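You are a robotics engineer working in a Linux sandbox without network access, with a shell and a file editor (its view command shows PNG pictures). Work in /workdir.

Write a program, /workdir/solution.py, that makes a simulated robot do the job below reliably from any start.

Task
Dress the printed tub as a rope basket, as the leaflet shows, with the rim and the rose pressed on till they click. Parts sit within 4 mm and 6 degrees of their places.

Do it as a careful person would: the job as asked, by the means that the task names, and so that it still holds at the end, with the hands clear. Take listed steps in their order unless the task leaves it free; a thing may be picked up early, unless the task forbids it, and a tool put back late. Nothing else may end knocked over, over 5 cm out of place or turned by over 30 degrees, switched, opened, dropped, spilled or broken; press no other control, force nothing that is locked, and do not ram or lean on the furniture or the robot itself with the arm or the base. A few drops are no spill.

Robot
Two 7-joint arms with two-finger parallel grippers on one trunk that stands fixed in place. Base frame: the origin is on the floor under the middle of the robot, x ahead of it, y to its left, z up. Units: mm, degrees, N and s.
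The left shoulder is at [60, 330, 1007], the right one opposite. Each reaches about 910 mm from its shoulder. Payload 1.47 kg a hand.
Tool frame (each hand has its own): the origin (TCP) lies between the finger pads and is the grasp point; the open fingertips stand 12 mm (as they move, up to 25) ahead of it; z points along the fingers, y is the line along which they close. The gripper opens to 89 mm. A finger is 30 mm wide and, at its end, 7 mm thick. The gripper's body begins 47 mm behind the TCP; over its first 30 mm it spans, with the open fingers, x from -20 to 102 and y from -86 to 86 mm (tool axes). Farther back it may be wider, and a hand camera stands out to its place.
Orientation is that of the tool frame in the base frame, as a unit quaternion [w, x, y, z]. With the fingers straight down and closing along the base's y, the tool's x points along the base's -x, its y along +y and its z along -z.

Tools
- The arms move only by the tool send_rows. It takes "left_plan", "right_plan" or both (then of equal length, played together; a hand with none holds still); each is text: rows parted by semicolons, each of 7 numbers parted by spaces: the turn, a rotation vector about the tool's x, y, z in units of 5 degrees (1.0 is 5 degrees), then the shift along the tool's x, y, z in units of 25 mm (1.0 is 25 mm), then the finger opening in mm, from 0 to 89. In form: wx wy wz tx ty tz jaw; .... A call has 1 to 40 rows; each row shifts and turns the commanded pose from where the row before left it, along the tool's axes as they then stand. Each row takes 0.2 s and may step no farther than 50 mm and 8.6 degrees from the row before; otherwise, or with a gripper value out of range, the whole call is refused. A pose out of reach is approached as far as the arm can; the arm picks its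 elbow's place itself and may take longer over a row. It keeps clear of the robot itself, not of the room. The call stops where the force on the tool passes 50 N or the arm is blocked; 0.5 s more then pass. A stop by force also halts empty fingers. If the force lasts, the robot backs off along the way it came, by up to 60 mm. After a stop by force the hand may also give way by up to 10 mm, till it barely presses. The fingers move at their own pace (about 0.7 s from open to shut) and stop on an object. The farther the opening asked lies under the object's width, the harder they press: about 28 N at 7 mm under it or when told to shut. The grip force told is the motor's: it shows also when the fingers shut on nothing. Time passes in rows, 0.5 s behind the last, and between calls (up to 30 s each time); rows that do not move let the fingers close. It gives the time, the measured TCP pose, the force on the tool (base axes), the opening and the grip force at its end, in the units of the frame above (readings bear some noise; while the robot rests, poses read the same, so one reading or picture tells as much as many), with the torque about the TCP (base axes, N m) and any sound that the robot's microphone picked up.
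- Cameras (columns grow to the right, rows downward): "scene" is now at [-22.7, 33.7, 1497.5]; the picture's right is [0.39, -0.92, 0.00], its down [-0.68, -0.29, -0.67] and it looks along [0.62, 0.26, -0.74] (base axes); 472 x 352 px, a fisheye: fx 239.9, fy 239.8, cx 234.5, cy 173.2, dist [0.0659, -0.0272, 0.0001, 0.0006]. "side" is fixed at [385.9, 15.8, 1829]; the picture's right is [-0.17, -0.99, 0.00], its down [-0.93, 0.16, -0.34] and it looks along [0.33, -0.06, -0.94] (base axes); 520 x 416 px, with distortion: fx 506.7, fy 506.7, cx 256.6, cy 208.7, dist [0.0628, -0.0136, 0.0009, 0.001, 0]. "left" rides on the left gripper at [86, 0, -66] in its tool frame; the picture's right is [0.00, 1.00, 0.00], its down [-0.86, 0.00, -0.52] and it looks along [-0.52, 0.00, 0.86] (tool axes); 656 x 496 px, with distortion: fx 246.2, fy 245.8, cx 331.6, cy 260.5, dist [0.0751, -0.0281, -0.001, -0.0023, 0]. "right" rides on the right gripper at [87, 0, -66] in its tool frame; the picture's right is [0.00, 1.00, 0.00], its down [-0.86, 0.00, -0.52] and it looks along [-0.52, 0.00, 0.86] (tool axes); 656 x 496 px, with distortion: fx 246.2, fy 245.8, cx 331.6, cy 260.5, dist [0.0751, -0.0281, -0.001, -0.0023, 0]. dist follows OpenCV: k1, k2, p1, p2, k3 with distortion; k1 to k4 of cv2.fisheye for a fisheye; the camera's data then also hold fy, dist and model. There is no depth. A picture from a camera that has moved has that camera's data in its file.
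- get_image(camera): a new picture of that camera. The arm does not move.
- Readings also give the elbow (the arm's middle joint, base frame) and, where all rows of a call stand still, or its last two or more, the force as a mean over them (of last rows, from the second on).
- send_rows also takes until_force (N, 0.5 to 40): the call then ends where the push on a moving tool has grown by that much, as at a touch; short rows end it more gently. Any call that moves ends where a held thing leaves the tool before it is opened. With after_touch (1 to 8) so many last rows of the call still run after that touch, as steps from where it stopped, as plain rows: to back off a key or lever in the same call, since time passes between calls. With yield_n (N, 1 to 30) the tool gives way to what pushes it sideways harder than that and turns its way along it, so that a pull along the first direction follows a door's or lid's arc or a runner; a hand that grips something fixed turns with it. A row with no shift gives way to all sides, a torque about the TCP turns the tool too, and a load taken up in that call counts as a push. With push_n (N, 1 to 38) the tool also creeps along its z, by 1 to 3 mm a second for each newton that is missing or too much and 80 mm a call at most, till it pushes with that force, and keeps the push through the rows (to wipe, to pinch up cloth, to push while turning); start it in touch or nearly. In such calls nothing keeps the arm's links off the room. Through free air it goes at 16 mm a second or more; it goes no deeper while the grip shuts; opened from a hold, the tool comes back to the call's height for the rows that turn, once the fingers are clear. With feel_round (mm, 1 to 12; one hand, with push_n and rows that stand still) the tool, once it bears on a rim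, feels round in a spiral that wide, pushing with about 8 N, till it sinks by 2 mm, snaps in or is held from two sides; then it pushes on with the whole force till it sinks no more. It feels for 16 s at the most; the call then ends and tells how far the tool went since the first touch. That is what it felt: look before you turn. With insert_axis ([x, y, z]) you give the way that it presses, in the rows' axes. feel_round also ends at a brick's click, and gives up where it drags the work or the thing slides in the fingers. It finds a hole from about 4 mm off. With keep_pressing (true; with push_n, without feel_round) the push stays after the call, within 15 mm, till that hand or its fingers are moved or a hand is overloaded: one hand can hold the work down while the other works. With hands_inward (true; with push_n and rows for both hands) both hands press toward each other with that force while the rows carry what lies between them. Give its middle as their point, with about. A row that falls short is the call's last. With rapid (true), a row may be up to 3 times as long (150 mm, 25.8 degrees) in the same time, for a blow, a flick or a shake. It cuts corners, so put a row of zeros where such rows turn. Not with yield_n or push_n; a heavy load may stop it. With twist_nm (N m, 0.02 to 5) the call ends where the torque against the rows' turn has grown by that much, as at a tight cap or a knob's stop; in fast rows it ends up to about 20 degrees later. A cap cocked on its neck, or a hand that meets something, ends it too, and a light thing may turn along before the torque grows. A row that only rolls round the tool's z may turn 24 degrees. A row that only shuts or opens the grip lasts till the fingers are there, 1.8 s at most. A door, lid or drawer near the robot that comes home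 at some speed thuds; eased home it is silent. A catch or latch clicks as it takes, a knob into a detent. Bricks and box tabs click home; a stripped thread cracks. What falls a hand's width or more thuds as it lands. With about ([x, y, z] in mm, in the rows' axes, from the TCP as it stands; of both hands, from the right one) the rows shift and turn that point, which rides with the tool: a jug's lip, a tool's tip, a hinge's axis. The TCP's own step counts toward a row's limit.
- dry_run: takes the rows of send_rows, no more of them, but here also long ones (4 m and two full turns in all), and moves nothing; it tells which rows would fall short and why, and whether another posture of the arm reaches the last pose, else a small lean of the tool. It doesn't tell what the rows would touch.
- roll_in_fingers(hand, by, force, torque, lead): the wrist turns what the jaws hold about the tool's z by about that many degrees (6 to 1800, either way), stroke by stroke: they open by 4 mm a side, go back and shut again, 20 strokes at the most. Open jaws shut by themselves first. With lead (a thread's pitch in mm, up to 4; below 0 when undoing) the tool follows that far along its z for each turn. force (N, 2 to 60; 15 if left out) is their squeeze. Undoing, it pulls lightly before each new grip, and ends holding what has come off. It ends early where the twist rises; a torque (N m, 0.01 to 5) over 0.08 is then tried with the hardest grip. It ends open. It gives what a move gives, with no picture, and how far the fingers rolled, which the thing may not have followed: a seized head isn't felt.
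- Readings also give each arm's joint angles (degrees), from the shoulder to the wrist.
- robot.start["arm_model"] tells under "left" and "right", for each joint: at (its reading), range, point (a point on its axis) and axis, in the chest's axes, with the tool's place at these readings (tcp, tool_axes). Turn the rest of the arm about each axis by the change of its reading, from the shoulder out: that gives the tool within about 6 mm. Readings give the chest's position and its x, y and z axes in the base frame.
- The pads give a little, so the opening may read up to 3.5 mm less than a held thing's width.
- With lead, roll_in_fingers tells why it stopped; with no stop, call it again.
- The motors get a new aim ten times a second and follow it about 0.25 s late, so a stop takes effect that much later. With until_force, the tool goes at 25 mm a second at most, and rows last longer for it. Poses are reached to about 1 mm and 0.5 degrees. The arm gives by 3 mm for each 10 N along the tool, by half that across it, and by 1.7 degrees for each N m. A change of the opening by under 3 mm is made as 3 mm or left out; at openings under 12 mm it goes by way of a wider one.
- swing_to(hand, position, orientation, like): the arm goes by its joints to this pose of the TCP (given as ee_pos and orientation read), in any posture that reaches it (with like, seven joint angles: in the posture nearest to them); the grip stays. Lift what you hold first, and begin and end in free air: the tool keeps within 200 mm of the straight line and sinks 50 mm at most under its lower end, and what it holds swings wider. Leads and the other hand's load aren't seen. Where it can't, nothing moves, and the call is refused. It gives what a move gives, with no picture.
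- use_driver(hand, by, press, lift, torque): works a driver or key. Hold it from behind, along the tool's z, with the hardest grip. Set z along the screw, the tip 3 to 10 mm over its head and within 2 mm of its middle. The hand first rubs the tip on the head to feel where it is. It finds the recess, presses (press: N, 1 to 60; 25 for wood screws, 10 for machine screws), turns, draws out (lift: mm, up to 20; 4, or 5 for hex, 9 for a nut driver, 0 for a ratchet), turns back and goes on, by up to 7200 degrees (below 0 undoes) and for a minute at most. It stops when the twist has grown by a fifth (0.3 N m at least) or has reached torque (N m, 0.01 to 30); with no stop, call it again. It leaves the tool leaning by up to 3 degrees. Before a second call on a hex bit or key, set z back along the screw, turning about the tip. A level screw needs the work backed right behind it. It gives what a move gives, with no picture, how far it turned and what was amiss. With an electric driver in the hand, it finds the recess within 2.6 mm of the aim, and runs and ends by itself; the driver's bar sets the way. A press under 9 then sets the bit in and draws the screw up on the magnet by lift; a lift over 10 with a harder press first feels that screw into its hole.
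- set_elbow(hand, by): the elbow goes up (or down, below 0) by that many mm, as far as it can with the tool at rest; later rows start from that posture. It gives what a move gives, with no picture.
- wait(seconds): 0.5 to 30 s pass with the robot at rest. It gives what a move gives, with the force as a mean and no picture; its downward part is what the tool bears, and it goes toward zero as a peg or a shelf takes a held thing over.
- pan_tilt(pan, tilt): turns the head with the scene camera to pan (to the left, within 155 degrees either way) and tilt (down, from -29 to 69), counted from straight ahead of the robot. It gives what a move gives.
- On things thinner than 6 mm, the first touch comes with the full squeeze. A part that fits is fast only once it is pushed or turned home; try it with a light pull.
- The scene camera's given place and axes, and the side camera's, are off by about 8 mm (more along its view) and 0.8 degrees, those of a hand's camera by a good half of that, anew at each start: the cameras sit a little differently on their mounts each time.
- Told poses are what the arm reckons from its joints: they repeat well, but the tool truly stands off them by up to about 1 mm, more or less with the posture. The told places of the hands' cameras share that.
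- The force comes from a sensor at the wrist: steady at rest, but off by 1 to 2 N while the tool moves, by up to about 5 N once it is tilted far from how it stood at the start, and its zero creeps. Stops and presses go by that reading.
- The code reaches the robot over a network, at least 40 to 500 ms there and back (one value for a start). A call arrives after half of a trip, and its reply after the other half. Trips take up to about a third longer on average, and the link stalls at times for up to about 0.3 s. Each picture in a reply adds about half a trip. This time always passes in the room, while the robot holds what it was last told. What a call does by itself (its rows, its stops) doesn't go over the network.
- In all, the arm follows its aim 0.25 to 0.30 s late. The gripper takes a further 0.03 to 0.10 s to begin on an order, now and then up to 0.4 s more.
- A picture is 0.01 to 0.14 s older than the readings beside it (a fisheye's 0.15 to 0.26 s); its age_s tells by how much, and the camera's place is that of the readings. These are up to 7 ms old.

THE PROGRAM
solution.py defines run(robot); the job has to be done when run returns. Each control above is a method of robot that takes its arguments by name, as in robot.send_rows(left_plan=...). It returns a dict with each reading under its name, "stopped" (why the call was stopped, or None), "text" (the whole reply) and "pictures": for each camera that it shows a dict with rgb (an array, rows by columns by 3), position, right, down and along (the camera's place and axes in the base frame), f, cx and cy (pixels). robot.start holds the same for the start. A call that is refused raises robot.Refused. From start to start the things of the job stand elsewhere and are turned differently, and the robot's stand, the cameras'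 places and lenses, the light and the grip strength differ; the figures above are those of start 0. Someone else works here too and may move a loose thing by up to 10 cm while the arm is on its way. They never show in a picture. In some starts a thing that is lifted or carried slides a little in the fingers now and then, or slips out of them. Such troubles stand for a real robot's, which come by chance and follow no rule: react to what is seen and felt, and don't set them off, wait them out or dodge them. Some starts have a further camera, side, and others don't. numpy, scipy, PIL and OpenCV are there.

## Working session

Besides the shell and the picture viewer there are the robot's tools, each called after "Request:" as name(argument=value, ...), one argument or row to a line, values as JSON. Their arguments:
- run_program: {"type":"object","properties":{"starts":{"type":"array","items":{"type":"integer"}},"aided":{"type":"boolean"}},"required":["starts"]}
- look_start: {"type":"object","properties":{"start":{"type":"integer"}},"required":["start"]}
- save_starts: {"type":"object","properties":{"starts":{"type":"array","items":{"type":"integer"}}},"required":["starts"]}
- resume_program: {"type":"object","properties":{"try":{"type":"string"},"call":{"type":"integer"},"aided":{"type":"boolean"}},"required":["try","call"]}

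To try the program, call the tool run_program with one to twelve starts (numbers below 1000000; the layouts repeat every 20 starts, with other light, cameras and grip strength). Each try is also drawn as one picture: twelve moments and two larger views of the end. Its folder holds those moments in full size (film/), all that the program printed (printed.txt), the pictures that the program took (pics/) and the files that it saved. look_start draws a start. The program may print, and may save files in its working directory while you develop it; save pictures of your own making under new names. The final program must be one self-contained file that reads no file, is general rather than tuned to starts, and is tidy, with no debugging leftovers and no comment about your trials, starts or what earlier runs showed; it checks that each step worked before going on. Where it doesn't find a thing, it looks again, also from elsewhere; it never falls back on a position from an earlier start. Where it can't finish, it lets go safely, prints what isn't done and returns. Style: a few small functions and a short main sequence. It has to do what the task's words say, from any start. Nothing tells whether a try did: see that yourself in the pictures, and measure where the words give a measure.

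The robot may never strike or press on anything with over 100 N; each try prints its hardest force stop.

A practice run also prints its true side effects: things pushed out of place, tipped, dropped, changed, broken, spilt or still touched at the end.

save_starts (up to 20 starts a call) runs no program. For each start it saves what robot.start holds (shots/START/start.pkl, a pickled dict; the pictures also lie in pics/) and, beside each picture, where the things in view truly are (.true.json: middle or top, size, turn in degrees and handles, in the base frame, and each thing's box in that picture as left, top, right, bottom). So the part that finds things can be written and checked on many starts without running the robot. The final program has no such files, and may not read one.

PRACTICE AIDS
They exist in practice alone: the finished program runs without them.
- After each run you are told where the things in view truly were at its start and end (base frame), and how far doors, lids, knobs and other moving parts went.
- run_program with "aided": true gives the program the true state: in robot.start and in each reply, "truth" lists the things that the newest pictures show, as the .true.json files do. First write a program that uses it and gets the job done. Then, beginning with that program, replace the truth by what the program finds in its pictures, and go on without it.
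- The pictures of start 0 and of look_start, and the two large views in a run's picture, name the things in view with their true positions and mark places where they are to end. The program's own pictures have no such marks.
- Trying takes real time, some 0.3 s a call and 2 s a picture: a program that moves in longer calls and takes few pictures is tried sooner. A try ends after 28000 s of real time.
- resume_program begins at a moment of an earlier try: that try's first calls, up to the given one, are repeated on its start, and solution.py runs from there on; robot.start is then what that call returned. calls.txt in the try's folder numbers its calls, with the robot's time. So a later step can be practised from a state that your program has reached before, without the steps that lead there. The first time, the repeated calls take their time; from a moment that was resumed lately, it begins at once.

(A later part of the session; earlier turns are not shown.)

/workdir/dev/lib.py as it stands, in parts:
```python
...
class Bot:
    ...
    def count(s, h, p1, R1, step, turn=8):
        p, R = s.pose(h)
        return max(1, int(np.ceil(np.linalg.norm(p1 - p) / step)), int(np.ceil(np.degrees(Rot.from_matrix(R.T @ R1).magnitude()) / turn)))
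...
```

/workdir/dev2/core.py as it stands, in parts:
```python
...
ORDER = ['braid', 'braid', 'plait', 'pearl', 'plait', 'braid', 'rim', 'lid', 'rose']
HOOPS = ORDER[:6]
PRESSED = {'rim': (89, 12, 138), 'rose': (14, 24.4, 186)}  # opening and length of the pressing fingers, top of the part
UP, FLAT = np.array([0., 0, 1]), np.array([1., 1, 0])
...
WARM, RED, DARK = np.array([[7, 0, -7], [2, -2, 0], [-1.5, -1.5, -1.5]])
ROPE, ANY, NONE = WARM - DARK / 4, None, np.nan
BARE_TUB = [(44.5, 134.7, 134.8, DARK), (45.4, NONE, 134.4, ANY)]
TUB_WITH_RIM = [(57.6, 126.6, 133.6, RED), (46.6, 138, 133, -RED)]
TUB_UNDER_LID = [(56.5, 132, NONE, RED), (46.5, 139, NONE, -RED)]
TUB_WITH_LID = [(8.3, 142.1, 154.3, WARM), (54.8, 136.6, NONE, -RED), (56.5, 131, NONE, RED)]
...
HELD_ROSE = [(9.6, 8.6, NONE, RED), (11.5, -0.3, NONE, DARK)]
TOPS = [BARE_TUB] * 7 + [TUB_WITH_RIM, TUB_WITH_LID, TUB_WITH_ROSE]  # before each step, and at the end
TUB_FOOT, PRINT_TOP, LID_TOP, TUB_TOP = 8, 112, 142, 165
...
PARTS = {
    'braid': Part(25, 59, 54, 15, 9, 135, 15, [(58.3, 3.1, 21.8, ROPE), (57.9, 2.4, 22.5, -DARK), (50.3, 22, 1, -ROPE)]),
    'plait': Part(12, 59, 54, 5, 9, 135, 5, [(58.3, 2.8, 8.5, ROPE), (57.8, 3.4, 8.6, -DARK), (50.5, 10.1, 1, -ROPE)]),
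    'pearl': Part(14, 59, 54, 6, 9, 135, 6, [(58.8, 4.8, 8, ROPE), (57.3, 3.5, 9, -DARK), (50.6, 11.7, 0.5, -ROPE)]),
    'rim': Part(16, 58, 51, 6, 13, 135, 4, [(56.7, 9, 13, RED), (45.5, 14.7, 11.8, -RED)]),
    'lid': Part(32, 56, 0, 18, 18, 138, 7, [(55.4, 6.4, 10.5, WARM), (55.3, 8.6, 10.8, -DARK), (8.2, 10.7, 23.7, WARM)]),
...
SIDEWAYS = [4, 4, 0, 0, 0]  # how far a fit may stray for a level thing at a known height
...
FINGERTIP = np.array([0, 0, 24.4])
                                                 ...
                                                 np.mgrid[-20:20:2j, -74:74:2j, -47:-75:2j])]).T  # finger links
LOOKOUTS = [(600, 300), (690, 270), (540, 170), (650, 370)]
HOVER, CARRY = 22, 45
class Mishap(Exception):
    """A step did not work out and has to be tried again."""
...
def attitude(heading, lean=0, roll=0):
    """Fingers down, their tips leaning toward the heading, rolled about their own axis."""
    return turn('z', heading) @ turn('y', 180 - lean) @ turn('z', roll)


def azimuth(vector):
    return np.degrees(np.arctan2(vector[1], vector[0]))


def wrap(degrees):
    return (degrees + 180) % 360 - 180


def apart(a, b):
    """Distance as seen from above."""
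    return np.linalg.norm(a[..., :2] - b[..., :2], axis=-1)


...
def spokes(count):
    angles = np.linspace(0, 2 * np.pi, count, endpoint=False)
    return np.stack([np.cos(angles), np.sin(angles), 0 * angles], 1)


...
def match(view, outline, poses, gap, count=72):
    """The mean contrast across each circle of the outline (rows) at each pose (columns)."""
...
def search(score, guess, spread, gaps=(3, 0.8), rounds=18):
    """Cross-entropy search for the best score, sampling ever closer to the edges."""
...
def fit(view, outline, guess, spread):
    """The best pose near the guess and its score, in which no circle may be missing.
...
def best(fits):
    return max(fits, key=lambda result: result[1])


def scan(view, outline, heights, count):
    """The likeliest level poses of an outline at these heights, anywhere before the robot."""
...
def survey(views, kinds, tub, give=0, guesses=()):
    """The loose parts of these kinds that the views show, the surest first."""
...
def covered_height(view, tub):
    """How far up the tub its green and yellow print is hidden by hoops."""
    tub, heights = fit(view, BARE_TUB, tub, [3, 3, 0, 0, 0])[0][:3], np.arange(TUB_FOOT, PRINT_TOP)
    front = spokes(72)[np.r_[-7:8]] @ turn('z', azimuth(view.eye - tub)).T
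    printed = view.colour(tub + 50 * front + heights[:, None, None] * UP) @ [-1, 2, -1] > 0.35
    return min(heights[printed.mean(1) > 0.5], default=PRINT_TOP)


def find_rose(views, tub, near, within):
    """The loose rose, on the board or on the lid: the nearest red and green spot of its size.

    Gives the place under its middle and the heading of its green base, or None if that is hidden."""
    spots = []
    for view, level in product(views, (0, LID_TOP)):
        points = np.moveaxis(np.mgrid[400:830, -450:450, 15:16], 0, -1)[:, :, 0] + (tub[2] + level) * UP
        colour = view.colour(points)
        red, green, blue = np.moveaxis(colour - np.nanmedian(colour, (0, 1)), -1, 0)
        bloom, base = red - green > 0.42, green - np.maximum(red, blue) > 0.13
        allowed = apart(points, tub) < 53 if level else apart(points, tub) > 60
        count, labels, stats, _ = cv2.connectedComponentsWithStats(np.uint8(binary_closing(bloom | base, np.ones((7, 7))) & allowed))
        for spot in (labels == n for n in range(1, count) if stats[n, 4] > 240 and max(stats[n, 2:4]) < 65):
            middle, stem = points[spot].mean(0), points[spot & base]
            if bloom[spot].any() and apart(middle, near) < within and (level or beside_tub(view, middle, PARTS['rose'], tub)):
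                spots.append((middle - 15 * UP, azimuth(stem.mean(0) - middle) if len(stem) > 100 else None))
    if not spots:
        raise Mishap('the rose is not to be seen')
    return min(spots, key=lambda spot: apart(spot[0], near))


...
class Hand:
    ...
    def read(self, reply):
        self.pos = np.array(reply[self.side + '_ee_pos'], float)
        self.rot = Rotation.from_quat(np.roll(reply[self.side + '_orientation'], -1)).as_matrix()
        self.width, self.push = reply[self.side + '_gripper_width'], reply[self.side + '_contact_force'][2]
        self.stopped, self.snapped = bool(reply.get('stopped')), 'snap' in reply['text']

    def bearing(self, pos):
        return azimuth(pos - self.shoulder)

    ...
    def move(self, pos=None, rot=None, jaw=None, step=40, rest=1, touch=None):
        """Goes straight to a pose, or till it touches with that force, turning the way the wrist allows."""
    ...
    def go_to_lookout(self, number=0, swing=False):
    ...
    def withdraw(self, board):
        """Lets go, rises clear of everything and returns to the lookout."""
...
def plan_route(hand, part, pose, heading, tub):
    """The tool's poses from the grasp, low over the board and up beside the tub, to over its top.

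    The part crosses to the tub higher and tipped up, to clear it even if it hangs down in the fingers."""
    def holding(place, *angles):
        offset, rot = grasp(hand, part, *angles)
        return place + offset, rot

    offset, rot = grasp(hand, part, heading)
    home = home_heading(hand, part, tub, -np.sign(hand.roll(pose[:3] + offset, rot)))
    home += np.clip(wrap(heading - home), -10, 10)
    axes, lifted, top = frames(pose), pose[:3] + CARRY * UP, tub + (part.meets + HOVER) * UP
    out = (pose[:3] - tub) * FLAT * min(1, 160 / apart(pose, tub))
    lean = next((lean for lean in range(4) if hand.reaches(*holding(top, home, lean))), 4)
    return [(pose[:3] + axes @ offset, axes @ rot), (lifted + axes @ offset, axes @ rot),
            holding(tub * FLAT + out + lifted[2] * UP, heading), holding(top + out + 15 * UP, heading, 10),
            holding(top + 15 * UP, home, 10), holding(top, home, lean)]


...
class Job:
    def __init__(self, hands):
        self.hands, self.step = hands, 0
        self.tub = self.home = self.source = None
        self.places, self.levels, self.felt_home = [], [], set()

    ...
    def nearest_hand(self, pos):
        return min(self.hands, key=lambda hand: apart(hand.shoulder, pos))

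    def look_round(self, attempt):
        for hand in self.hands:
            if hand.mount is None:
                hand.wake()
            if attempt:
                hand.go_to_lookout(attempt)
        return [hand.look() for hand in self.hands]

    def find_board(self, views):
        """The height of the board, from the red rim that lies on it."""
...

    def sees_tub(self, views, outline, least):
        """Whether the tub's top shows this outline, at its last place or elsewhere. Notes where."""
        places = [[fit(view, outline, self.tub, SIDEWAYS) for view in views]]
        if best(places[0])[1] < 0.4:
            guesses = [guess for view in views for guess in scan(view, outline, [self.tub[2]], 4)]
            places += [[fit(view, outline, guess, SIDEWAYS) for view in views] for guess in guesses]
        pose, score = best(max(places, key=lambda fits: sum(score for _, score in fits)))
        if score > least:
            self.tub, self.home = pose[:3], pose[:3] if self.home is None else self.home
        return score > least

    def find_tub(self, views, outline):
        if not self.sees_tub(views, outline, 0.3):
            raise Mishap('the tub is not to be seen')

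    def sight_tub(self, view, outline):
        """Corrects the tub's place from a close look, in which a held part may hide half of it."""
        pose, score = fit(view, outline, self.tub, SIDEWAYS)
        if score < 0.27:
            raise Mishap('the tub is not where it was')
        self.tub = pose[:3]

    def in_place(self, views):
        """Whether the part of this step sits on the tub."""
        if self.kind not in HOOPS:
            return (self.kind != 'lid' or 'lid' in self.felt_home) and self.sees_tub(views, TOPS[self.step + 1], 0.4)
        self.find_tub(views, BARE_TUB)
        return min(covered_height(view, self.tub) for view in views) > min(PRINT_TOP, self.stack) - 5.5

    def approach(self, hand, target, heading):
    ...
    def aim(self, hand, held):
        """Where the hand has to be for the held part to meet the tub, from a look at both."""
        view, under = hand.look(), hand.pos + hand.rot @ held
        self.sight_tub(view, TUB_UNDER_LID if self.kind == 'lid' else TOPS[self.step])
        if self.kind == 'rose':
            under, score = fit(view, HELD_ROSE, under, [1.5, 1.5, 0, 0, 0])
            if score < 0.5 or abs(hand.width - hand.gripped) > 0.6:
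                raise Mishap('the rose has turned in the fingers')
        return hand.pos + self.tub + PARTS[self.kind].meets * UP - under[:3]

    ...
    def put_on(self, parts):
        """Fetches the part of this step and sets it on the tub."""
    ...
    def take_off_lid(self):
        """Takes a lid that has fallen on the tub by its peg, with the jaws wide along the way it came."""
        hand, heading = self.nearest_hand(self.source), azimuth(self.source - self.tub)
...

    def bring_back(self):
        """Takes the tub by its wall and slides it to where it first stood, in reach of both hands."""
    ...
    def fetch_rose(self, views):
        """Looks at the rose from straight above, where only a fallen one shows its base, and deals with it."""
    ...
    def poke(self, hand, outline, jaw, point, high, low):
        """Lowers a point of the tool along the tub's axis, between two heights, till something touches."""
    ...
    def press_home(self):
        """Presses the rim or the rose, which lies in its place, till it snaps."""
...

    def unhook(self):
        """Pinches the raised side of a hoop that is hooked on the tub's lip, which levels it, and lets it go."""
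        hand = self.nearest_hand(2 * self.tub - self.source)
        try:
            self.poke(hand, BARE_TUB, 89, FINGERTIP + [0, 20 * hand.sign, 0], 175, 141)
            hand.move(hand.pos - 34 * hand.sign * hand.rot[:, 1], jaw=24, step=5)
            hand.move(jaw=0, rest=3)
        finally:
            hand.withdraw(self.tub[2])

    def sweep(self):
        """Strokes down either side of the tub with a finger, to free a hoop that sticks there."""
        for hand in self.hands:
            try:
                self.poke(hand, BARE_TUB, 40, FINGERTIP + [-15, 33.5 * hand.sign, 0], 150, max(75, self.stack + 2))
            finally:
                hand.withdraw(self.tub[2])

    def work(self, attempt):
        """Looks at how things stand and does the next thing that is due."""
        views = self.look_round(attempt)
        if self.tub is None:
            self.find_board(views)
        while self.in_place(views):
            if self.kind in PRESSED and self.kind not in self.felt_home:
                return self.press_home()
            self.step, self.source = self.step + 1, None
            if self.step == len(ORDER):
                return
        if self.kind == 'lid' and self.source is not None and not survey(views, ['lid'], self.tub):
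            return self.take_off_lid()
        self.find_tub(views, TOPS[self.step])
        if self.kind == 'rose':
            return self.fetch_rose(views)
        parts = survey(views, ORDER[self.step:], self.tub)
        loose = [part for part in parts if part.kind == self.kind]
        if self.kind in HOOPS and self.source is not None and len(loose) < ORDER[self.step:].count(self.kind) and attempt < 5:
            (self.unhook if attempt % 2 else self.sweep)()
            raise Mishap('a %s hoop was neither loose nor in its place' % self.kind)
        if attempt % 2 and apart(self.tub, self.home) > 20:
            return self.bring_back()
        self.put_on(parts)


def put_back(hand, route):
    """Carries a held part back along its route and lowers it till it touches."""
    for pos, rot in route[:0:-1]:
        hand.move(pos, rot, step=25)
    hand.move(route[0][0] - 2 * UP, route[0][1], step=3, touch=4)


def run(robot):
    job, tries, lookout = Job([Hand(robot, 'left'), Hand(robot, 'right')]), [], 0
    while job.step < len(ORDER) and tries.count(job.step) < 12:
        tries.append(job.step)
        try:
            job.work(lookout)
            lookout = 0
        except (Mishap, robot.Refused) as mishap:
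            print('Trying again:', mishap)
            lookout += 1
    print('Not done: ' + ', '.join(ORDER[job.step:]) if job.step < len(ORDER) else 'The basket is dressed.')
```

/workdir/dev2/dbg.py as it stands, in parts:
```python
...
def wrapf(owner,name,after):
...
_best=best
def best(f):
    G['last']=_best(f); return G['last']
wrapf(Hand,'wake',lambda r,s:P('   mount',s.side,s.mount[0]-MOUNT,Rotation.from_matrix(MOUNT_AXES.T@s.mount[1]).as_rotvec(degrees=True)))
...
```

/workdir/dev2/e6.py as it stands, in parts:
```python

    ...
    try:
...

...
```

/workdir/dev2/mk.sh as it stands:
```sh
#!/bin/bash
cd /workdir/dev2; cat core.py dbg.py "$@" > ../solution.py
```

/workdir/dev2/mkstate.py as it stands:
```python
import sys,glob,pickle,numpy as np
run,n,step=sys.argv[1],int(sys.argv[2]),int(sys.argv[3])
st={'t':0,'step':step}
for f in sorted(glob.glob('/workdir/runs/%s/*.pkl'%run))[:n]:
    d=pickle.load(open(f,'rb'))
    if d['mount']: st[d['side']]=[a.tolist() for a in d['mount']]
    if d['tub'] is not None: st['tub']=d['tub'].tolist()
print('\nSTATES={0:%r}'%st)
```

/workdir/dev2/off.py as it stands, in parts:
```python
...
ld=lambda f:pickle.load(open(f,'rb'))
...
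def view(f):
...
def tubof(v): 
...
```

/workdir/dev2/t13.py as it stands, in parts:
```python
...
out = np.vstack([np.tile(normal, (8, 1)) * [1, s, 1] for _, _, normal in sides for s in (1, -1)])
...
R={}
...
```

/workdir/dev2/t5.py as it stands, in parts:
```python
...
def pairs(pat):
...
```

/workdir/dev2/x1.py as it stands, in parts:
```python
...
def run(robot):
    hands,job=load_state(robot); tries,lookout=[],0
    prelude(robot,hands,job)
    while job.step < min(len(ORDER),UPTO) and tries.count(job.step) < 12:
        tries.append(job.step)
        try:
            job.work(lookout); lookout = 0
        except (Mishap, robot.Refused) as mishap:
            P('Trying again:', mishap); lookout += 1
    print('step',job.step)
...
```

```bash
cd /workdir/dev2; cat > t45.py <<'E'
from off import *
P=ld('/tmp/pairs.pkl'); R=[]
o=BARE_TUB+[(58.5,3,N,ROPE)]
for a,b,h in P:
    a,b=view(a),view(b); tub=tubof(a)
    tf=[fit(v,o,tub,SIDEWAYS) for v in(a,b)]; true=[t[1] for t in tf]
    G=[g for v in(a,b) for g in scan(v,o,[tub[2]],3)]
    gs=[g for g in G if apart(g,tub)>30]
    false=[[fit(v,o,g,SIDEWAYS)[1] for v in(a,b)] for g in gs]
    R.append(('hook' if h else 'bare',a.name,int(round(a.p[0],-1)),max(true),np.mean(true),np.max(false),np.mean(false,1).max(),min(apart(g,tub) for g in G),apart(best(tf)[0],tub)))
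for k in('bare','hook'):
    r=[x for x in R if x[0]==k]; e=np.array([x[3:] for x in r])
    f=lambda a:' '.join('%.2f'%x for x in a)
    print(k,len(r),'true max',f(np.sort(e[:,0])[:5]),'| true mean',f(np.sort(e[:,1])[:6]),'| false max',f(np.sort(e[:,2])[-5:]),'| false mean',f(np.sort(e[:,3])[-4:]),'| scan miss',f(np.sort(e[:,4])[-4:]),'| err',f(np.sort(e[:,5])[[len(e)//2,-2,-1]]))
    print('    ',[(x[1][4:-6],x[2]) for x in sorted(r,key=lambda x:x[3])[:4]])
E
time python3 t45.py
```

```text
bare 65 true max 0.48 0.48 0.49 0.49 0.49 | true mean 0.34 0.40 0.40 0.45 0.46 0.46 | false max 0.46 0.48 0.49 0.49 0.51 | false mean 0.26 0.26 0.28 0.32 | scan miss 5.66 6.18 6.18 7.02 | err 1.98 5.75 6.02
     [('start65/009_l', 600), ('start51/032_l', 600), ('start65/020_l', 690), ('start63/017_l', 600)]
hook 17 true max 0.36 0.44 0.45 0.45 0.45 | true mean 0.18 0.26 0.38 0.38 0.39 0.41 | false max 0.35 0.39 0.42 0.44 0.53 | false mean 0.24 0.29 0.31 0.36 | scan miss 4.03 5.02 5.02 36.42 | err 2.40 3.71 4.39
     [('start78/015', 650), ('start40/076_l', 690), ('start40/057_l', 650), ('start40/068_l', 690)]
real	2m20.049s
user	2m17.195s
sys	0m7.445s
```

```bash
cd /workdir/dev2; cat > t46.py <<'E'
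from off import *
P=ld('/tmp/pairs.pkl'); R=[]
o=BARE_TUB+[(58.5,3,N,ROPE)]*int(sys.argv[1])
for a,b,h in P:
    a,b=view(a),view(b); tub=tubof(a)
    true=[fit(v,o,tub,SIDEWAYS)[1] for v in(a,b)]
    gs=[g for v in(a,b) for g in scan(v,o,[tub[2]],3) if apart(g,tub)>30]
    false=[[fit(v,o,g,SIDEWAYS) for v in(a,b)] for g in gs]
    R.append((a.name,h,true,[[x[1] for x in f] for f in false],[apart(f[0][0],f[1][0]) for f in false]))
pickle.dump(R,open('/tmp/r46_%s.pkl'%sys.argv[1],'wb'))
f=lambda a:' '.join('%.2f'%x for x in a)
print('foot',sys.argv[1],'true min',f(np.sort([min(r[2]) for r in R])[:14]),'\n   false min',f(np.sort([np.min(r[3],1).max() for r in R])[-12:]))
print([(r[0][4:-6],f(r[2])) for r in sorted(R,key=lambda r:min(r[2]))[:8]])
E
export OMP_NUM_THREADS=1; python3 t46.py 0 & python3 t46.py 1; wait
```

```text
foot 0 true min 0.00 0.00 0.15 0.22 0.23 0.24 0.31 0.32 0.42 0.43 0.45 0.45 0.45 0.46 
   false min 0.35 0.35 0.35 0.35 0.35 0.35 0.37 0.37 0.37 0.38 0.38 0.41
[('start78/015', '0.39 0.00'), ('start78/017', '0.62 0.00'), ('start63/033_l', '0.15 0.56'), ('start78/011_l', '0.22 0.49'), ('start63/039_l', '0.54 0.23'), ('start63/031_l', '0.53 0.24'), ('start40/032_l', '0.31 0.53'), ('start40/040_l', '0.32 0.53')]
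foot 1 true min 0.00 0.00 0.15 0.27 0.27 0.28 0.29 0.30 0.38 0.39 0.39 0.42 0.42 0.43 
   false min 0.14 0.14 0.14 0.16 0.16 0.17 0.18 0.19 0.20 0.20 0.27 0.30
[('start78/015', '0.36 0.00'), ('start78/017', '0.52 0.00'), ('start63/033_l', '0.15 0.53'), ('start40/032_l', '0.27 0.50'), ('start78/011_l', '0.27 0.48'), ('start40/040_l', '0.28 0.50'), ('start63/039_l', '0.50 0.29'), ('start63/031_l', '0.49 0.30')]
```

```bash
cd /workdir/dev2; python3 - <<'E'
s=open('core.py').read()
def rep(a,b,n=1):
    global s
    assert s.count(a)==n,(a,s.count(a))
    s=s.replace(a,b)
rep('''BARE_TUB = [(44.5, 134.7, 134.8, DARK), (45.4, NONE, 134.4, ANY)]
''','''TUB_LIP = [(44.5, 134.7, 134.8, DARK), (45.4, NONE, 134.4, ANY)]
OPEN_TUB = [*TUB_LIP, (58.5, 3, NONE, ROPE)]
''')
rep("TOPS = [BARE_TUB] * 7 +","STAGES = [OPEN_TUB] * 7 +")
rep("fit(view, BARE_TUB, tub, [3, 3, 0, 0, 0])","fit(view, TUB_LIP, tub, [3, 3, 0, 0, 0])")
rep("self.sight_tub(view, TUB_UNDER_LID if self.kind == 'lid' else TOPS[self.step])",
    "self.sight_tub(view, {'lid': TUB_UNDER_LID, 'rose': TUB_WITH_LID}.get(self.kind, TUB_LIP))")
rep("[(600, 300), (690, 270), (540, 170), (650, 370)]","[(600, 300), (690, 270), (590, 180), (650, 370)]")
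old=s[s.index('    def sees_tub'):s.index('    def sight_tub')]
rep(old,'''    def sees_tub(self, views, outline, least):
        """Whether the tub shows this outline at its last place or, to both cameras, elsewhere. Notes where."""
        pose, score = best(fit(view, outline, self.tub, SIDEWAYS) for view in views)
        if score < 0.4:
            guesses = [guess for view in views for guess in scan(view, outline, [self.tub[2]], 4)]
            places = [[fit(view, outline, guess, SIDEWAYS) for view in views] for guess in guesses]
            fits, agreement = best((fits, min(score for _, score in fits)) for fits in places)
            if agreement > 0.25:
                pose, score = best(fits)
        if score > least:
            self.tub, self.home = pose[:3], pose[:3] if self.home is None else self.home
        return score > least

    def find_tub(self, views):
        if not self.sees_tub(views, STAGES[self.step], 0.3):
            raise Mishap('the tub is not to be seen')

''')
rep('''        self.find_tub(views, BARE_TUB)
        return min(covered_height(view, self.tub) for view in views) > min(PRINT_TOP, self.stack) - 5.5
''','''        self.find_tub(views)
        covered = min(covered_height(view, self.tub) for view in views)
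        return self.source is not None and covered > min(PRINT_TOP, self.stack) - 5.5
''')
rep("self.find_tub(views, TOPS[self.step])","self.find_tub(views)")
s=s.replace('TOPS[','STAGES[')
old=s[s.index('    def unhook'):s.index('    def sweep')]
rep(old,'''    def unhook(self, raised):
        """Pinches the raised side of a hoop that is hooked on the tub's lip, which levels it, and lets it go."""
        hand = self.nearest_hand(self.tub + 50 * raised)
        heading = hand.bearing(self.tub)
        rot = attitude(heading, 15, 90 + (heading - azimuth(raised)) % 180)
        pos = self.tub + 20 * raised + 141 * UP - rot @ FINGERTIP
        try:
            hand.move(pos + 55 * UP, rot, 89)
            hand.move(pos, rot, step=2, touch=4)
            hand.move(hand.pos + 34 * raised, jaw=24, step=5)
            hand.move(jaw=0, rest=3)
        finally:
            hand.withdraw(self.tub[2])

''')
rep("self.poke(hand, BARE_TUB, 40,","self.poke(hand, TUB_LIP, 40,")
rep('''            (self.unhook if attempt % 2 else self.sweep)()
''','''            tilt, raised = hanging_hoop(views, PARTS[self.kind], self.tub)
            if tilt > 30:
                self.unhook(raised)
            else:
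                self.sweep()
''')
rep('''def find_rose(views''','''def hanging_hoop(views, part, tub):
    """The likeliest tilt of a hoop that hangs on the tub's lip, and the direction of its raised side."""
    ways, tilts, heights = np.mgrid[0:30, 8:70:4, 110:121:5].reshape(3, -1, 1)
    raised = spokes(30)[ways[:, 0]]
    poses = np.c_[tub + heights * UP - 50 * (1 - np.cos(np.radians(tilts))) * raised, tilts * np.cross(raised, UP)[:, :2]]
    index = np.argmax(sum(match(view, part.outline, poses, 2).mean(0) for view in views))
    return tilts[index, 0], raised[index]


def find_rose(views''')
assert 'BARE_TUB' not in s
open('core.py','w').write(s)
d=open('dbg.py').read()
d+="wrapf(None,'hanging_hoop',lambda r,*a:P('   hanging',r[0],round(azimuth(r[1]))))\n"
open('dbg.py','w').write(d)
E
echo 'BARE_TUB=TUB_LIP' >> off.py
python3 - <<'E'
import sys; sys.path.insert(0,'/workdir/dev2')
from core import *
for h,az in ((-25,90),(-25,180),(25,236),(25,-60),(-25,60)):
    rot=attitude(h,15,90+(h-az)%180); print(h,az,round(azimuth(rot[:,1])),round(wrap(azimuth(rot[:,1])+90-h)),rot[2,1].round(2))
E
python3 mkstate.py 053_start78 9 0 > st.py; cat > e7.py <<'E'

UPTO=2
def prelude(robot,hands,job):
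    job.home=np.array([712.,0,749]); job.source=np.array([752.,-190,749])
DROPS={}
E
./mk.sh st.py x1.py e6.py e7.py
```

```text
-25 90 -91 24 0.11
-25 180 -179 -64 -0.23
25 236 -123 -58 -0.22
25 -60 -60 5 0.02
-25 60 -120 -5 -0.02
```

Request:
resume_program(
  try="053_start78",
  call=28,
  aided=true,
)

```text
start 78: the program ran to its end; ended at 206 s after 41 calls; force stops 0; side effects: none; picture: runs/054_start78/film.png
truly, at the start (base frame, mm): printed tub middle [712.0, 0.0, 816.0], turned -90.0 degrees; braid hoop middle [602.0, 190.0, 761.0], turned -90.0 degrees; braid hoop middle [752.0, -190.0, 761.0], turned -90.0 degrees; plait hoop middle [602.0, 340.0, 755.0], turned -90.0 degrees; pearl hoop middle [752.0, -340.0, 756.0], turned -90.0 degrees; plait hoop middle [602.0, -340.0, 755.0], turned -90.0 degrees; braid hoop middle [752.0, 190.0, 761.0], turned -90.0 degrees; coiled tub lid middle [602.0, -190.0, 765.0], turned -90.0 degrees; satin rim middle [752.0, 340.0, 757.0], turned -90.0 degrees; rose knob middle [587.0, -20.0, 762.0], turned -90.0 degrees
truly, at the end (base frame, mm): printed tub middle [713.0, -1.0, 816.0], turned -92.0 degrees; braid hoop middle [602.0, 190.0, 761.0], turned -90.0 degrees; braid hoop middle [713.0, -1.0, 769.0], turned -82.0 degrees; plait hoop middle [622.0, 379.0, 755.0], turned -90.0 degrees; pearl hoop middle [752.0, -340.0, 756.0], turned -90.0 degrees; plait hoop middle [602.0, -340.0, 755.0], turned -90.0 degrees; braid hoop middle [713.0, -1.0, 794.0], turned -91.0 degrees; coiled tub lid middle [602.0, -190.0, 765.0], turned -90.0 degrees; satin rim middle [752.0, 340.0, 757.0], turned -90.0 degrees; rose knob middle [587.0, -20.0, 762.0], turned -90.0 degrees; leaflet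 middle [960.0, -240.0, 873.0], turned -90.0 degrees; grey work board middle [677.0, 0.0, 744.0], turned -90.0 degrees
step 2
```

```bash
cd /workdir/dev2; cp core.py core_v8.py; cat > e4.py <<'E'
DROPS={1:[25],2:[32],3:[18],4:[-18],5:[40,-25],6:[25]}
UPTO=7
E
./mk.sh states.py x1.py e6.py e4.py; cat lq.sh
```

```text
#!/bin/bash
for r in "$@"; do echo "--- $r"; grep -v "taken\|  tub #\|survey #\|picked\|MISHAP\|practice drop" /workdir/runs/$r/log.txt | sed 's/ tilt 0$//' | cut -c1-${W:-170}; done
```

Request:
resume_program(
  try="033_start40",
  call=30,
  aided=true,
)

```text
start 40: the program ran to its end; ended at 621 s after 187 calls; force stops 0; side effects: none; picture: runs/055_start40/film.png
truly, at the start (base frame, mm): printed tub middle [712.0, 0.0, 816.0], turned -90.0 degrees; braid hoop middle [602.0, 190.0, 761.0], turned -90.0 degrees; braid hoop middle [752.0, -190.0, 761.0], turned -90.0 degrees; plait hoop middle [602.0, 340.0, 755.0], turned -90.0 degrees; pearl hoop middle [752.0, -340.0, 756.0], turned -90.0 degrees; plait hoop middle [602.0, -340.0, 755.0], turned -90.0 degrees; braid hoop middle [752.0, 190.0, 761.0], turned -90.0 degrees; coiled tub lid middle [602.0, -190.0, 765.0], turned -90.0 degrees; satin rim middle [752.0, 340.0, 757.0], turned -90.0 degrees; rose knob middle [587.0, -20.0, 762.0], turned -90.0 degrees
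truly, at the end (base frame, mm): printed tub middle [705.0, 3.0, 816.0], turned -87.0 degrees; braid hoop middle [705.0, 2.0, 794.0], turned -88.0 degrees; braid hoop middle [704.0, 2.0, 769.0], turned -88.0 degrees; plait hoop middle [705.0, 2.0, 813.0], turned -88.0 degrees; pearl hoop middle [704.0, 3.0, 826.0], turned -91.0 degrees; plait hoop middle [738.0, 115.0, 779.0], turned 55.0 degrees; braid hoop middle [722.0, 137.0, 761.0], turned 79.0 degrees; coiled tub lid middle [602.0, -190.0, 765.0], turned -90.0 degrees; satin rim middle [752.0, 340.0, 757.0], turned -90.0 degrees; rose knob middle [587.0, -20.0, 762.0], turned -90.0 degrees; leaflet middle [992.0, -237.0, 873.0], turned -88.0 degrees; grey work board middle [677.0, 0.0, 744.0], turned -90.0 degrees; napkin middle [876.0, 562.0, 758.0], its own corners [[880.0, 675.0, 741.0], [917.0, 583.0, 741.0], [835.0, 468.0, 741.0], [790.0, 622.0, 741.0]], 33% lying open
step 4
```

```bash
cd /workdir/runs; grep -E "DROPPED|now #|hanging|Trying|in place True|slipped" 055_start40/log.txt | cut -c1-170
```

```text
120 DROPPED braid 25
120    now #5 braid [602. 190. 749.] 0 braid [722. 136. 749.] 180 tub [712.   0. 749.] 0
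120 Trying again: practice drop
180 == step 1 braid in place True ([61, 60], 58)
225 DROPPED plait 32
225    now #14 plait [ 602. -340.  749.] 0 plait [702.   31.  855.5] 64 tub [712.   0. 749.] 0
225 Trying again: practice drop
230    hanging 68 -72
261    now #18 plait [ 602. -340.  749.] 0 plait [709.   -2.  862.5] 13 tub [709.  -3. 749.] 0
261 Trying again: a plait hoop was neither loose nor in its place
266    hanging 12 -108
314    now #24 plait [ 602. -340.  749.] 0 plait [709.   0. 807.] 0 tub [708.   1. 749.] 0
314 Trying again: a plait hoop was neither loose nor in its place
320 == step 2 plait in place True ([73, 70], 70)
365 DROPPED pearl 18
365    now #29 pearl [714. -21. 864.] 51 tub [708.   1. 749.] 0
365 Trying again: practice drop
370    hanging 52 96
402    now #33 pearl [704.   3. 819.] 0 tub [705.   3. 749.] 0
402 Trying again: a pearl hoop was neither loose nor in its place
407 == step 3 pearl in place True ([86, 85], 84)
453 DROPPED plait -18
453    now #38 plait [738. 115. 773.] 155 tub [705.   3. 749.] 0
453 Trying again: practice drop
458 Trying again: no plait is in sight and reach
471 Trying again: no plait is in sight and reach
483 Trying again: no plait is in sight and reach
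495 Trying again: no plait is in sight and reach
507 Trying again: no plait is in sight and reach
523 Trying again: no plait is in sight and reach
539 Trying again: no plait is in sight and reach
555 Trying again: no plait is in sight and reach
571 Trying again: no plait is in sight and reach
588 Trying again: no plait is in sight and reach
604 Trying again: no plait is in sight and reach
619 Trying again: no plait is in sight and reach
```

```bash
cd /workdir/dev2; grep -E "survey" ../runs/055_start40/log.txt | tail -6 | cut -c1-220; AT=tub H=130 python3 show.py a.png 4 1.4 '055_start40/039_*' '055_start40/04[0-6]_*'
```

```text
539    survey #52 rim [754. 341.] 1.65 | rose [588. -18.] 0.56 | lid [ 603. -189.] 0.44 | braid [725. 138.] 0.30
555    survey #54 rim [754. 341.] 1.64 | rose [588. -16.] 0.54 | lid [ 603. -188.] 0.44 | braid [725. 139.] 0.34
571    survey #56 rim [754. 339.] 1.69 | rose [588. -18.] 0.64 | lid [ 603. -187.] 0.54 | braid [725. 137.] 0.40
588    survey #58 rim [755. 342.] 1.61 | rose [589. -15.] 0.49 | lid [ 603. -188.] 0.44 | braid [725. 138.] 0.26
604    survey #60 rim [753. 341.] 1.65 | rose [588. -17.] 0.55 | lid [ 602. -188.] 0.44 | braid [725. 137.] 0.30
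619    survey #62 rim [755. 340.] 1.64 | rose [588. -16.] 0.55 | lid [ 604. -188.] 0.45 | braid [725. 138.] 0.34
```

View /workdir/v/a.png

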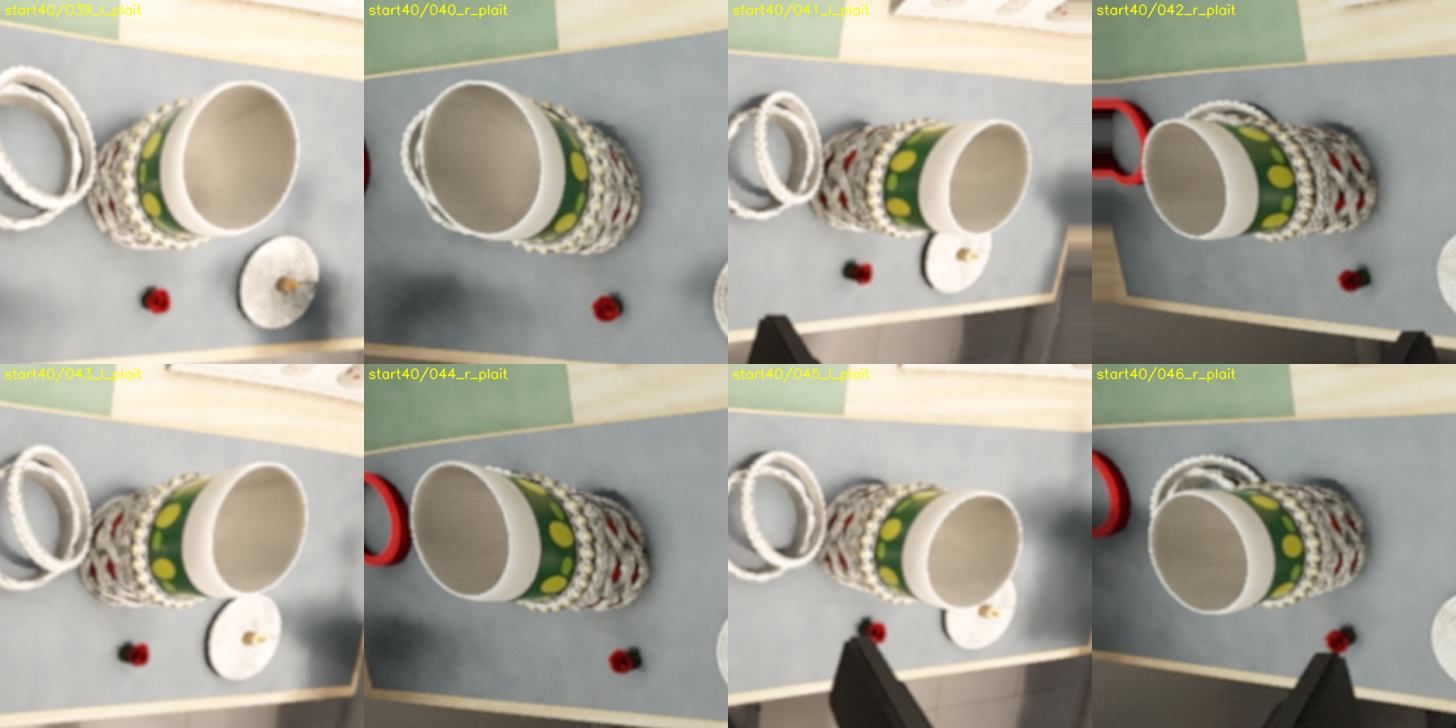

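```bash
cd /workdir/dev2; grep -E "survey" ../runs/055_start40/log.txt | tail -12 | head -6 | cut -c1-220
```

```text
458    survey #40 rim [753. 340.] 1.69 | rose [588. -18.] 0.64 | lid [ 603. -187.] 0.54 | braid [725. 138.] 0.39
471    survey #42 rim [754. 342.] 1.61 | rose [588. -16.] 0.49 | lid [ 603. -189.] 0.45 | braid [725. 137.] 0.26
483    survey #44 rim [753. 341.] 1.65 | rose [588. -17.] 0.56 | lid [ 602. -189.] 0.43 | braid [724. 138.] 0.31
495    survey #46 rim [754. 341.] 1.64 | rose [587. -16.] 0.55 | lid [ 603. -188.] 0.44 | braid [725. 139.] 0.34
507    survey #48 rim [754. 339.] 1.69 | rose [588. -18.] 0.63 | lid [ 602. -188.] 0.54 | braid [725. 137.] 0.40
523    survey #50 rim [755. 342.] 1.61 | rose [588. -16.] 0.48 | lid [ 603. -188.] 0.45 | braid [725. 137.] 0.27
```

```bash
cd /workdir/dev2; python3 - <<'E'
s=open('core.py').read()
def rep(a,b,n=1):
    global s
    assert s.count(a)==n,(a,s.count(a))
    s=s.replace(a,b)
rep('''holding(top + out + 15 * UP, heading, 10),
            holding(top + 15 * UP, home, 10), holding(top, home, lean)]''','''holding(top + out + 15 * UP, heading, 10),
            holding(top, home, lean)]''')
rep("The part crosses to the tub higher and tipped up, to clear it even if it hangs down in the fingers.",
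    "The part starts its crossing to the tub tipped up, to clear the lip even if it droops in the fingers.")
rep("self.hands, self.step = hands, 0","self.hands, self.step, self.misses = hands, 0, 0")
rep('''    def look_round(self, attempt):
''','''    def look_round(self):
''')
rep('''            if attempt:
                hand.go_to_lookout(attempt)
''','''            if self.misses:
                hand.go_to_lookout(self.misses)
''')
old=s[s.index('    def work(self, attempt)'):s.index('def put_back')]
rep(old,'''    def free_hoop(self, views):
        """Helps down a hoop that is neither on the board nor in its place."""
        tilt, raised = hanging_hoop(views, PARTS[self.kind], self.tub)
        if tilt > 30:
            self.unhook(raised)
        else:
            self.sweep()
        raise Mishap('a %s hoop was neither loose nor in its place' % self.kind)

    def work(self):
        """Looks at how things stand and does the next thing that is due."""
        views = self.look_round()
        if self.tub is None:
            self.find_board(views)
        while self.in_place(views):
            if self.kind in PRESSED and self.kind not in self.felt_home:
                return self.press_home()
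            self.step, self.source, self.misses = self.step + 1, None, 0
            if self.step == len(ORDER):
                return
        if self.kind == 'lid' and self.source is not None and not survey(views, ['lid'], self.tub):
            return self.take_off_lid()
        self.find_tub(views)
        if self.kind == 'rose':
            return self.fetch_rose(views)
        parts = survey(views, ORDER[self.step:], self.tub)
        missing = ORDER[self.step:].count(self.kind) - sum(part.kind == self.kind for part in parts)
        if self.kind in HOOPS and self.source is not None and missing and self.misses < 5:
            return self.free_hoop(views)
        if self.misses % 2 and apart(self.tub, self.home) > 20:
            return self.bring_back()
        self.put_on(parts)


''')
rep('''    job, tries, lookout = Job([Hand(robot, 'left'), Hand(robot, 'right')]), [], 0
''','''    job, tries = Job([Hand(robot, 'left'), Hand(robot, 'right')]), []
''')
rep('''            job.work(lookout)
            lookout = 0
''','''            job.work()
            job.misses = 0
''')
rep("            lookout += 1\n","            job.misses += 1\n")
open('core.py','w').write(s)
t=open('x1.py').read()
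t=t.replace("job.work(lookout); lookout = 0","job.work(); job.misses = 0").replace("lookout += 1","job.misses += 1"); open('x1.py','w').write(t)
E
cat > e4.py <<'E'
DROPS={1:[15],2:[45],3:[-12],4:[10],5:[35],6:[25,45]}
UPTO=7
E
./mk.sh states.py x1.py e6.py e4.py
```

```text
(no output)
```

Request:
resume_program(
  try="033_start40",
  call=30,
  aided=true,
)

```text
start 40: the program crashed; ended at 547 s after 175 calls; force stops 0; side effects: none; picture: runs/056_start40/film.png
truly, at the start (base frame, mm): printed tub middle [712.0, 0.0, 816.0], turned -90.0 degrees; braid hoop middle [602.0, 190.0, 761.0], turned -90.0 degrees; braid hoop middle [752.0, -190.0, 761.0], turned -90.0 degrees; plait hoop middle [602.0, 340.0, 755.0], turned -90.0 degrees; pearl hoop middle [752.0, -340.0, 756.0], turned -90.0 degrees; plait hoop middle [602.0, -340.0, 755.0], turned -90.0 degrees; braid hoop middle [752.0, 190.0, 761.0], turned -90.0 degrees; coiled tub lid middle [602.0, -190.0, 765.0], turned -90.0 degrees; satin rim middle [752.0, 340.0, 757.0], turned -90.0 degrees; rose knob middle [587.0, -20.0, 762.0], turned -90.0 degrees
truly, at the end (base frame, mm): printed tub middle [711.0, 2.0, 816.0], turned -89.0 degrees; braid hoop middle [711.0, 2.0, 794.0], turned -89.0 degrees; braid hoop middle [711.0, 2.0, 769.0], turned -89.0 degrees; plait hoop middle [710.0, 2.0, 839.0], turned -162.0 degrees; pearl hoop middle [713.0, 2.0, 826.0], turned -83.0 degrees; plait hoop middle [711.0, 1.0, 813.0], turned -89.0 degrees; braid hoop middle [710.0, 3.0, 857.0], turned -117.0 degrees; coiled tub lid middle [602.0, -190.0, 765.0], turned -90.0 degrees; satin rim middle [752.0, 340.0, 757.0], turned -90.0 degrees; rose knob middle [587.0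, -20.0, 762.0], turned -90.0 degrees; leaflet middle [992.0, -237.0, 873.0], turned -88.0 degrees; grey work board middle [677.0, 0.0, 744.0], turned -90.0 degrees
Traceback (most recent call last):
  File "solution.py", line 821, in run
    job.work(); job.misses = 0
    ~~~~~~~~^^
  File "solution.py", line 691, in work
    while self.in_place(views):
          ~~~~~~~~~~~~~^^^^^^^
  File "solution.py", line 762, in g
    after(r,*a,**k); return r
    ~~~~~^^^^^^^^^^
  File "solution.py", line 785, in <lambda>
    wrapf(Job,'in_place',lambda r,s,*a:P('== step',s.step,s.kind,'in place',r,(G['cov'],s.stack) if s.kind in HOOPS else '%s %.2f'%(G['last'][0][:3]-s.tub,G['last'][1])))
                                                                                                                                    ~~~~~~~~~~~~~~~~^~~~~~
ValueError: setting an array element with a sequence. The requested array has an inhomogeneous shape after 2 dimensions. The detected shape was (2, 2) + inhomogeneous part.
```

```bash
cd /workdir/runs; grep -E "DROPPED|now #|hanging|Trying|in place True|slipped" 056_start40/log.txt | grep -v "practice drop" | cut -c1-170
```

```text
125 DROPPED braid 15
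125    now #5 braid [602. 190. 749.] 0 braid [710. 132. 749.] 180 tub [712.   0. 749.] 0
186 == step 1 braid in place True ([60, 61], 58)
234 DROPPED plait 45
234    now #14 plait [ 602. -340.  749.] 0 plait [658. 169. 766.] 163 tub [712.   0. 749.] 0
295 == step 2 plait in place True ([73, 71], 70)
343 DROPPED pearl -12
343    now #23 pearl [711.  15. 866.] 41 tub [712.   0. 749.] 0
347    hanging 44 -84
381    now #27 pearl [713.   2. 819.] 0 tub [711.   2. 749.] 0
381 Trying again: a pearl hoop was neither loose nor in its place
387 == step 3 pearl in place True ([87, 85], 84)
387 Trying again: no plait is in sight and reach
453 == step 4 plait in place True ([97, 97], 96)
492 DROPPED braid 35
492    now #38 braid [688. 156. 749.] 0 tub [711.   2. 749.] 0
546 == step 5 braid in place True ([112, 112], 121)
```

```bash
cd /workdir/dev2; python3 - <<'E'
d=open('dbg.py').read()
d=d.replace("    G['last']=_best(f); return G['last']","    r=_best(f)\n    if isinstance(r[0],np.ndarray): G['last']=r\n    return r")
open('dbg.py','w').write(d)
E
cat > e4.py <<'E'
DROPS={6:[30,55,12],7:[30,60],8:[25]}
UPTO=9
E
./mk.sh states.py x1.py e6.py e4.py
```

```text
(no output)
```

Request:
resume_program(
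  try="033_start40",
  call=130,
  aided=true,
)

```text
start 40: the program ran to its end; ended at 755 s after 161 calls; force stops 0; side effects: none; picture: runs/057_start40/film.png
truly, at the start (base frame, mm): printed tub middle [712.0, 0.0, 816.0], turned -90.0 degrees; braid hoop middle [602.0, 190.0, 761.0], turned -90.0 degrees; braid hoop middle [752.0, -190.0, 761.0], turned -90.0 degrees; plait hoop middle [602.0, 340.0, 755.0], turned -90.0 degrees; pearl hoop middle [752.0, -340.0, 756.0], turned -90.0 degrees; plait hoop middle [602.0, -340.0, 755.0], turned -90.0 degrees; braid hoop middle [752.0, 190.0, 761.0], turned -90.0 degrees; coiled tub lid middle [602.0, -190.0, 765.0], turned -90.0 degrees; satin rim middle [752.0, 340.0, 757.0], turned -90.0 degrees; rose knob middle [587.0, -20.0, 762.0], turned -90.0 degrees
truly, at the end (base frame, mm): printed tub middle [714.0, 0.0, 816.0], turned -90.0 degrees; braid hoop middle [713.0, 1.0, 857.0], turned -91.0 degrees; braid hoop middle [713.0, 1.0, 769.0], turned -90.0 degrees; plait hoop middle [713.0, 1.0, 839.0], turned -90.0 degrees; pearl hoop middle [714.0, 1.0, 826.0], turned -90.0 degrees; plait hoop middle [713.0, 1.0, 813.0], turned -90.0 degrees; braid hoop middle [713.0, 1.0, 794.0], turned -90.0 degrees; coiled tub lid middle [602.0, -190.0, 765.0], turned -90.0 degrees; satin rim middle [714.0, 0.0, 892.0], turned 89.0 degrees; rose knob middle [587.0, -20.0, 762.0], turned -90.0 degrees; leaflet middle [992.0, -237.0, 873.0], turned -88.0 degrees; grey work board middle [677.0, 0.0, 744.0], turned -90.0 degrees
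step 6
```

```bash
cd /workdir/runs; grep -E "DROPPED|now #|hanging|Trying|in place True|slipped" 057_start40/log.txt | grep -v "practice drop" | cut -c1-170
```

```text
372 DROPPED rim 30
372    now #5 rim [709. 151. 749.] 180 tub [713.   0. 749.] 0
398 Trying again: the fingers met something
424 Trying again: the fingers met something
458 Trying again: the fingers met something
489 Trying again: the fingers met something
520 Trying again: the fingers met something
552 Trying again: the fingers met something
584 Trying again: the fingers met something
614 Trying again: the fingers met something
644 Trying again: the fingers met something
676 Trying again: the fingers met something
```

```bash
cd /workdir/runs; sed -n '/DROPPED/,$p' 057_start40/log.txt | grep -v "tub #\|MISHAP" | cut -c1-160 | (head -9; echo ...; tail -14); cd ../dev2;  AT=rim H=90 python3 show.py a.png 4 2 '057_start40/003_*' '057_start40/00[68]_*' '057_start40/011_*'
```

```text
372 DROPPED rim 30
372    now #5 rim [709. 151. 749.] 180 tub [713.   0. 749.] 0
372 Trying again: practice drop
377 == step 6 rim in place False [  41.6 -119.8    0. ] 0.03
377    survey #7 rim [712.9 154.6 747.9   0.   -0. ] 1.60 | rose [587. -15.] 0.54 | lid [ 603. -188.] 0.43
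377    grasp [712.9 154.6] left -27
391    survey #8 rim [709.9 153.2 745.2  -6.5  -0.6] 1.53 err [ 0.9  2.2 -3.8] tilt 180 | rose [570. -59.] 0.57 | lid [742. 113.] 0.27
398      left [663.7 178.9 776.1] F 1.4 w 30.7 ['stopped in row 7 (left hand): the force on the tool changed by as much as w'] 
398 Trying again: the fingers met something
...
```

View /workdir/v/a.png

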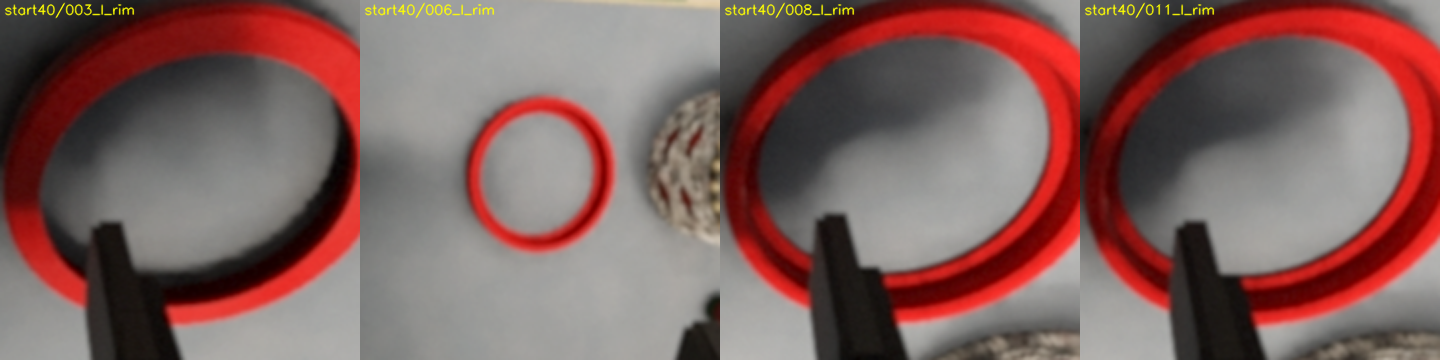

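```bash
cd /workdir/runs; python3 - <<'E'
import glob,re,collections
n=0; out=collections.defaultdict(list)
for r in sorted(glob.glob('0[2-5]*')):
    if not(r[:3] in('023','024','025','026','027','028','031','032','033','049','050','052','053')): continue
    try: L=open(r+'/log.txt').read().split('\n')
    except: continue
    n+=1; k=None; t0=0
    for l in L:
        m=re.search(r'== step \d (\w+)',l)
        if m: k=m[1]
        if 'picked' in l: t0=int(l.split()[0])
        if 'left the tool' in l:
            p=[float(x) for x in re.search(r'\[([^\]]*)\]',l)[1].split()]
            out[k].append('%ds(%d,%d,%d)'%(int(l.split()[0])-t0,*p))
print(n)
for k,v in out.items(): print(k,len(v),*v)
E
```

```text
81
plait 11 6s(616,-174,936) 6s(616,-173,934) 1s(553,-364,823) 4s(599,224,824) 3s(611,170,822) 4s(610,-180,823) 4s(614,-173,824) 1s(553,363,824) 6s(610,-180,940) 2s(559,-347,824) 4s(612,-178,823)
pearl 2 5s(683,-186,918) 5s(683,-183,907)
braid 13 9s(664,25,931) 1s(553,214,833) 5s(696,182,944) 5s(695,180,933) 3s(696,-182,894) 5s(697,-182,944) 7s(665,-20,946) 3s(696,-180,895) 1s(703,212,832) 1s(554,212,834) 3s(671,157,923) 8s(660,-22,960) 10s(664,-24,931)
rose 5 3s(580,-20,893) 7s(676,-3,962) 12s(578,-21,887) 4s(575,-21,977) 5s(574,-20,977)
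lid 2 5s(626,-138,917) 4s(627,-133,950)
rim 5 6s(684,175,937) 6s(682,175,937) 2s(705,361,824) 5s(682,179,909) 4s(688,208,824)
```

```bash
cd /workdir/dev2; cp core.py core_v9.py; ./mk.sh
```

```text
(no output)
```

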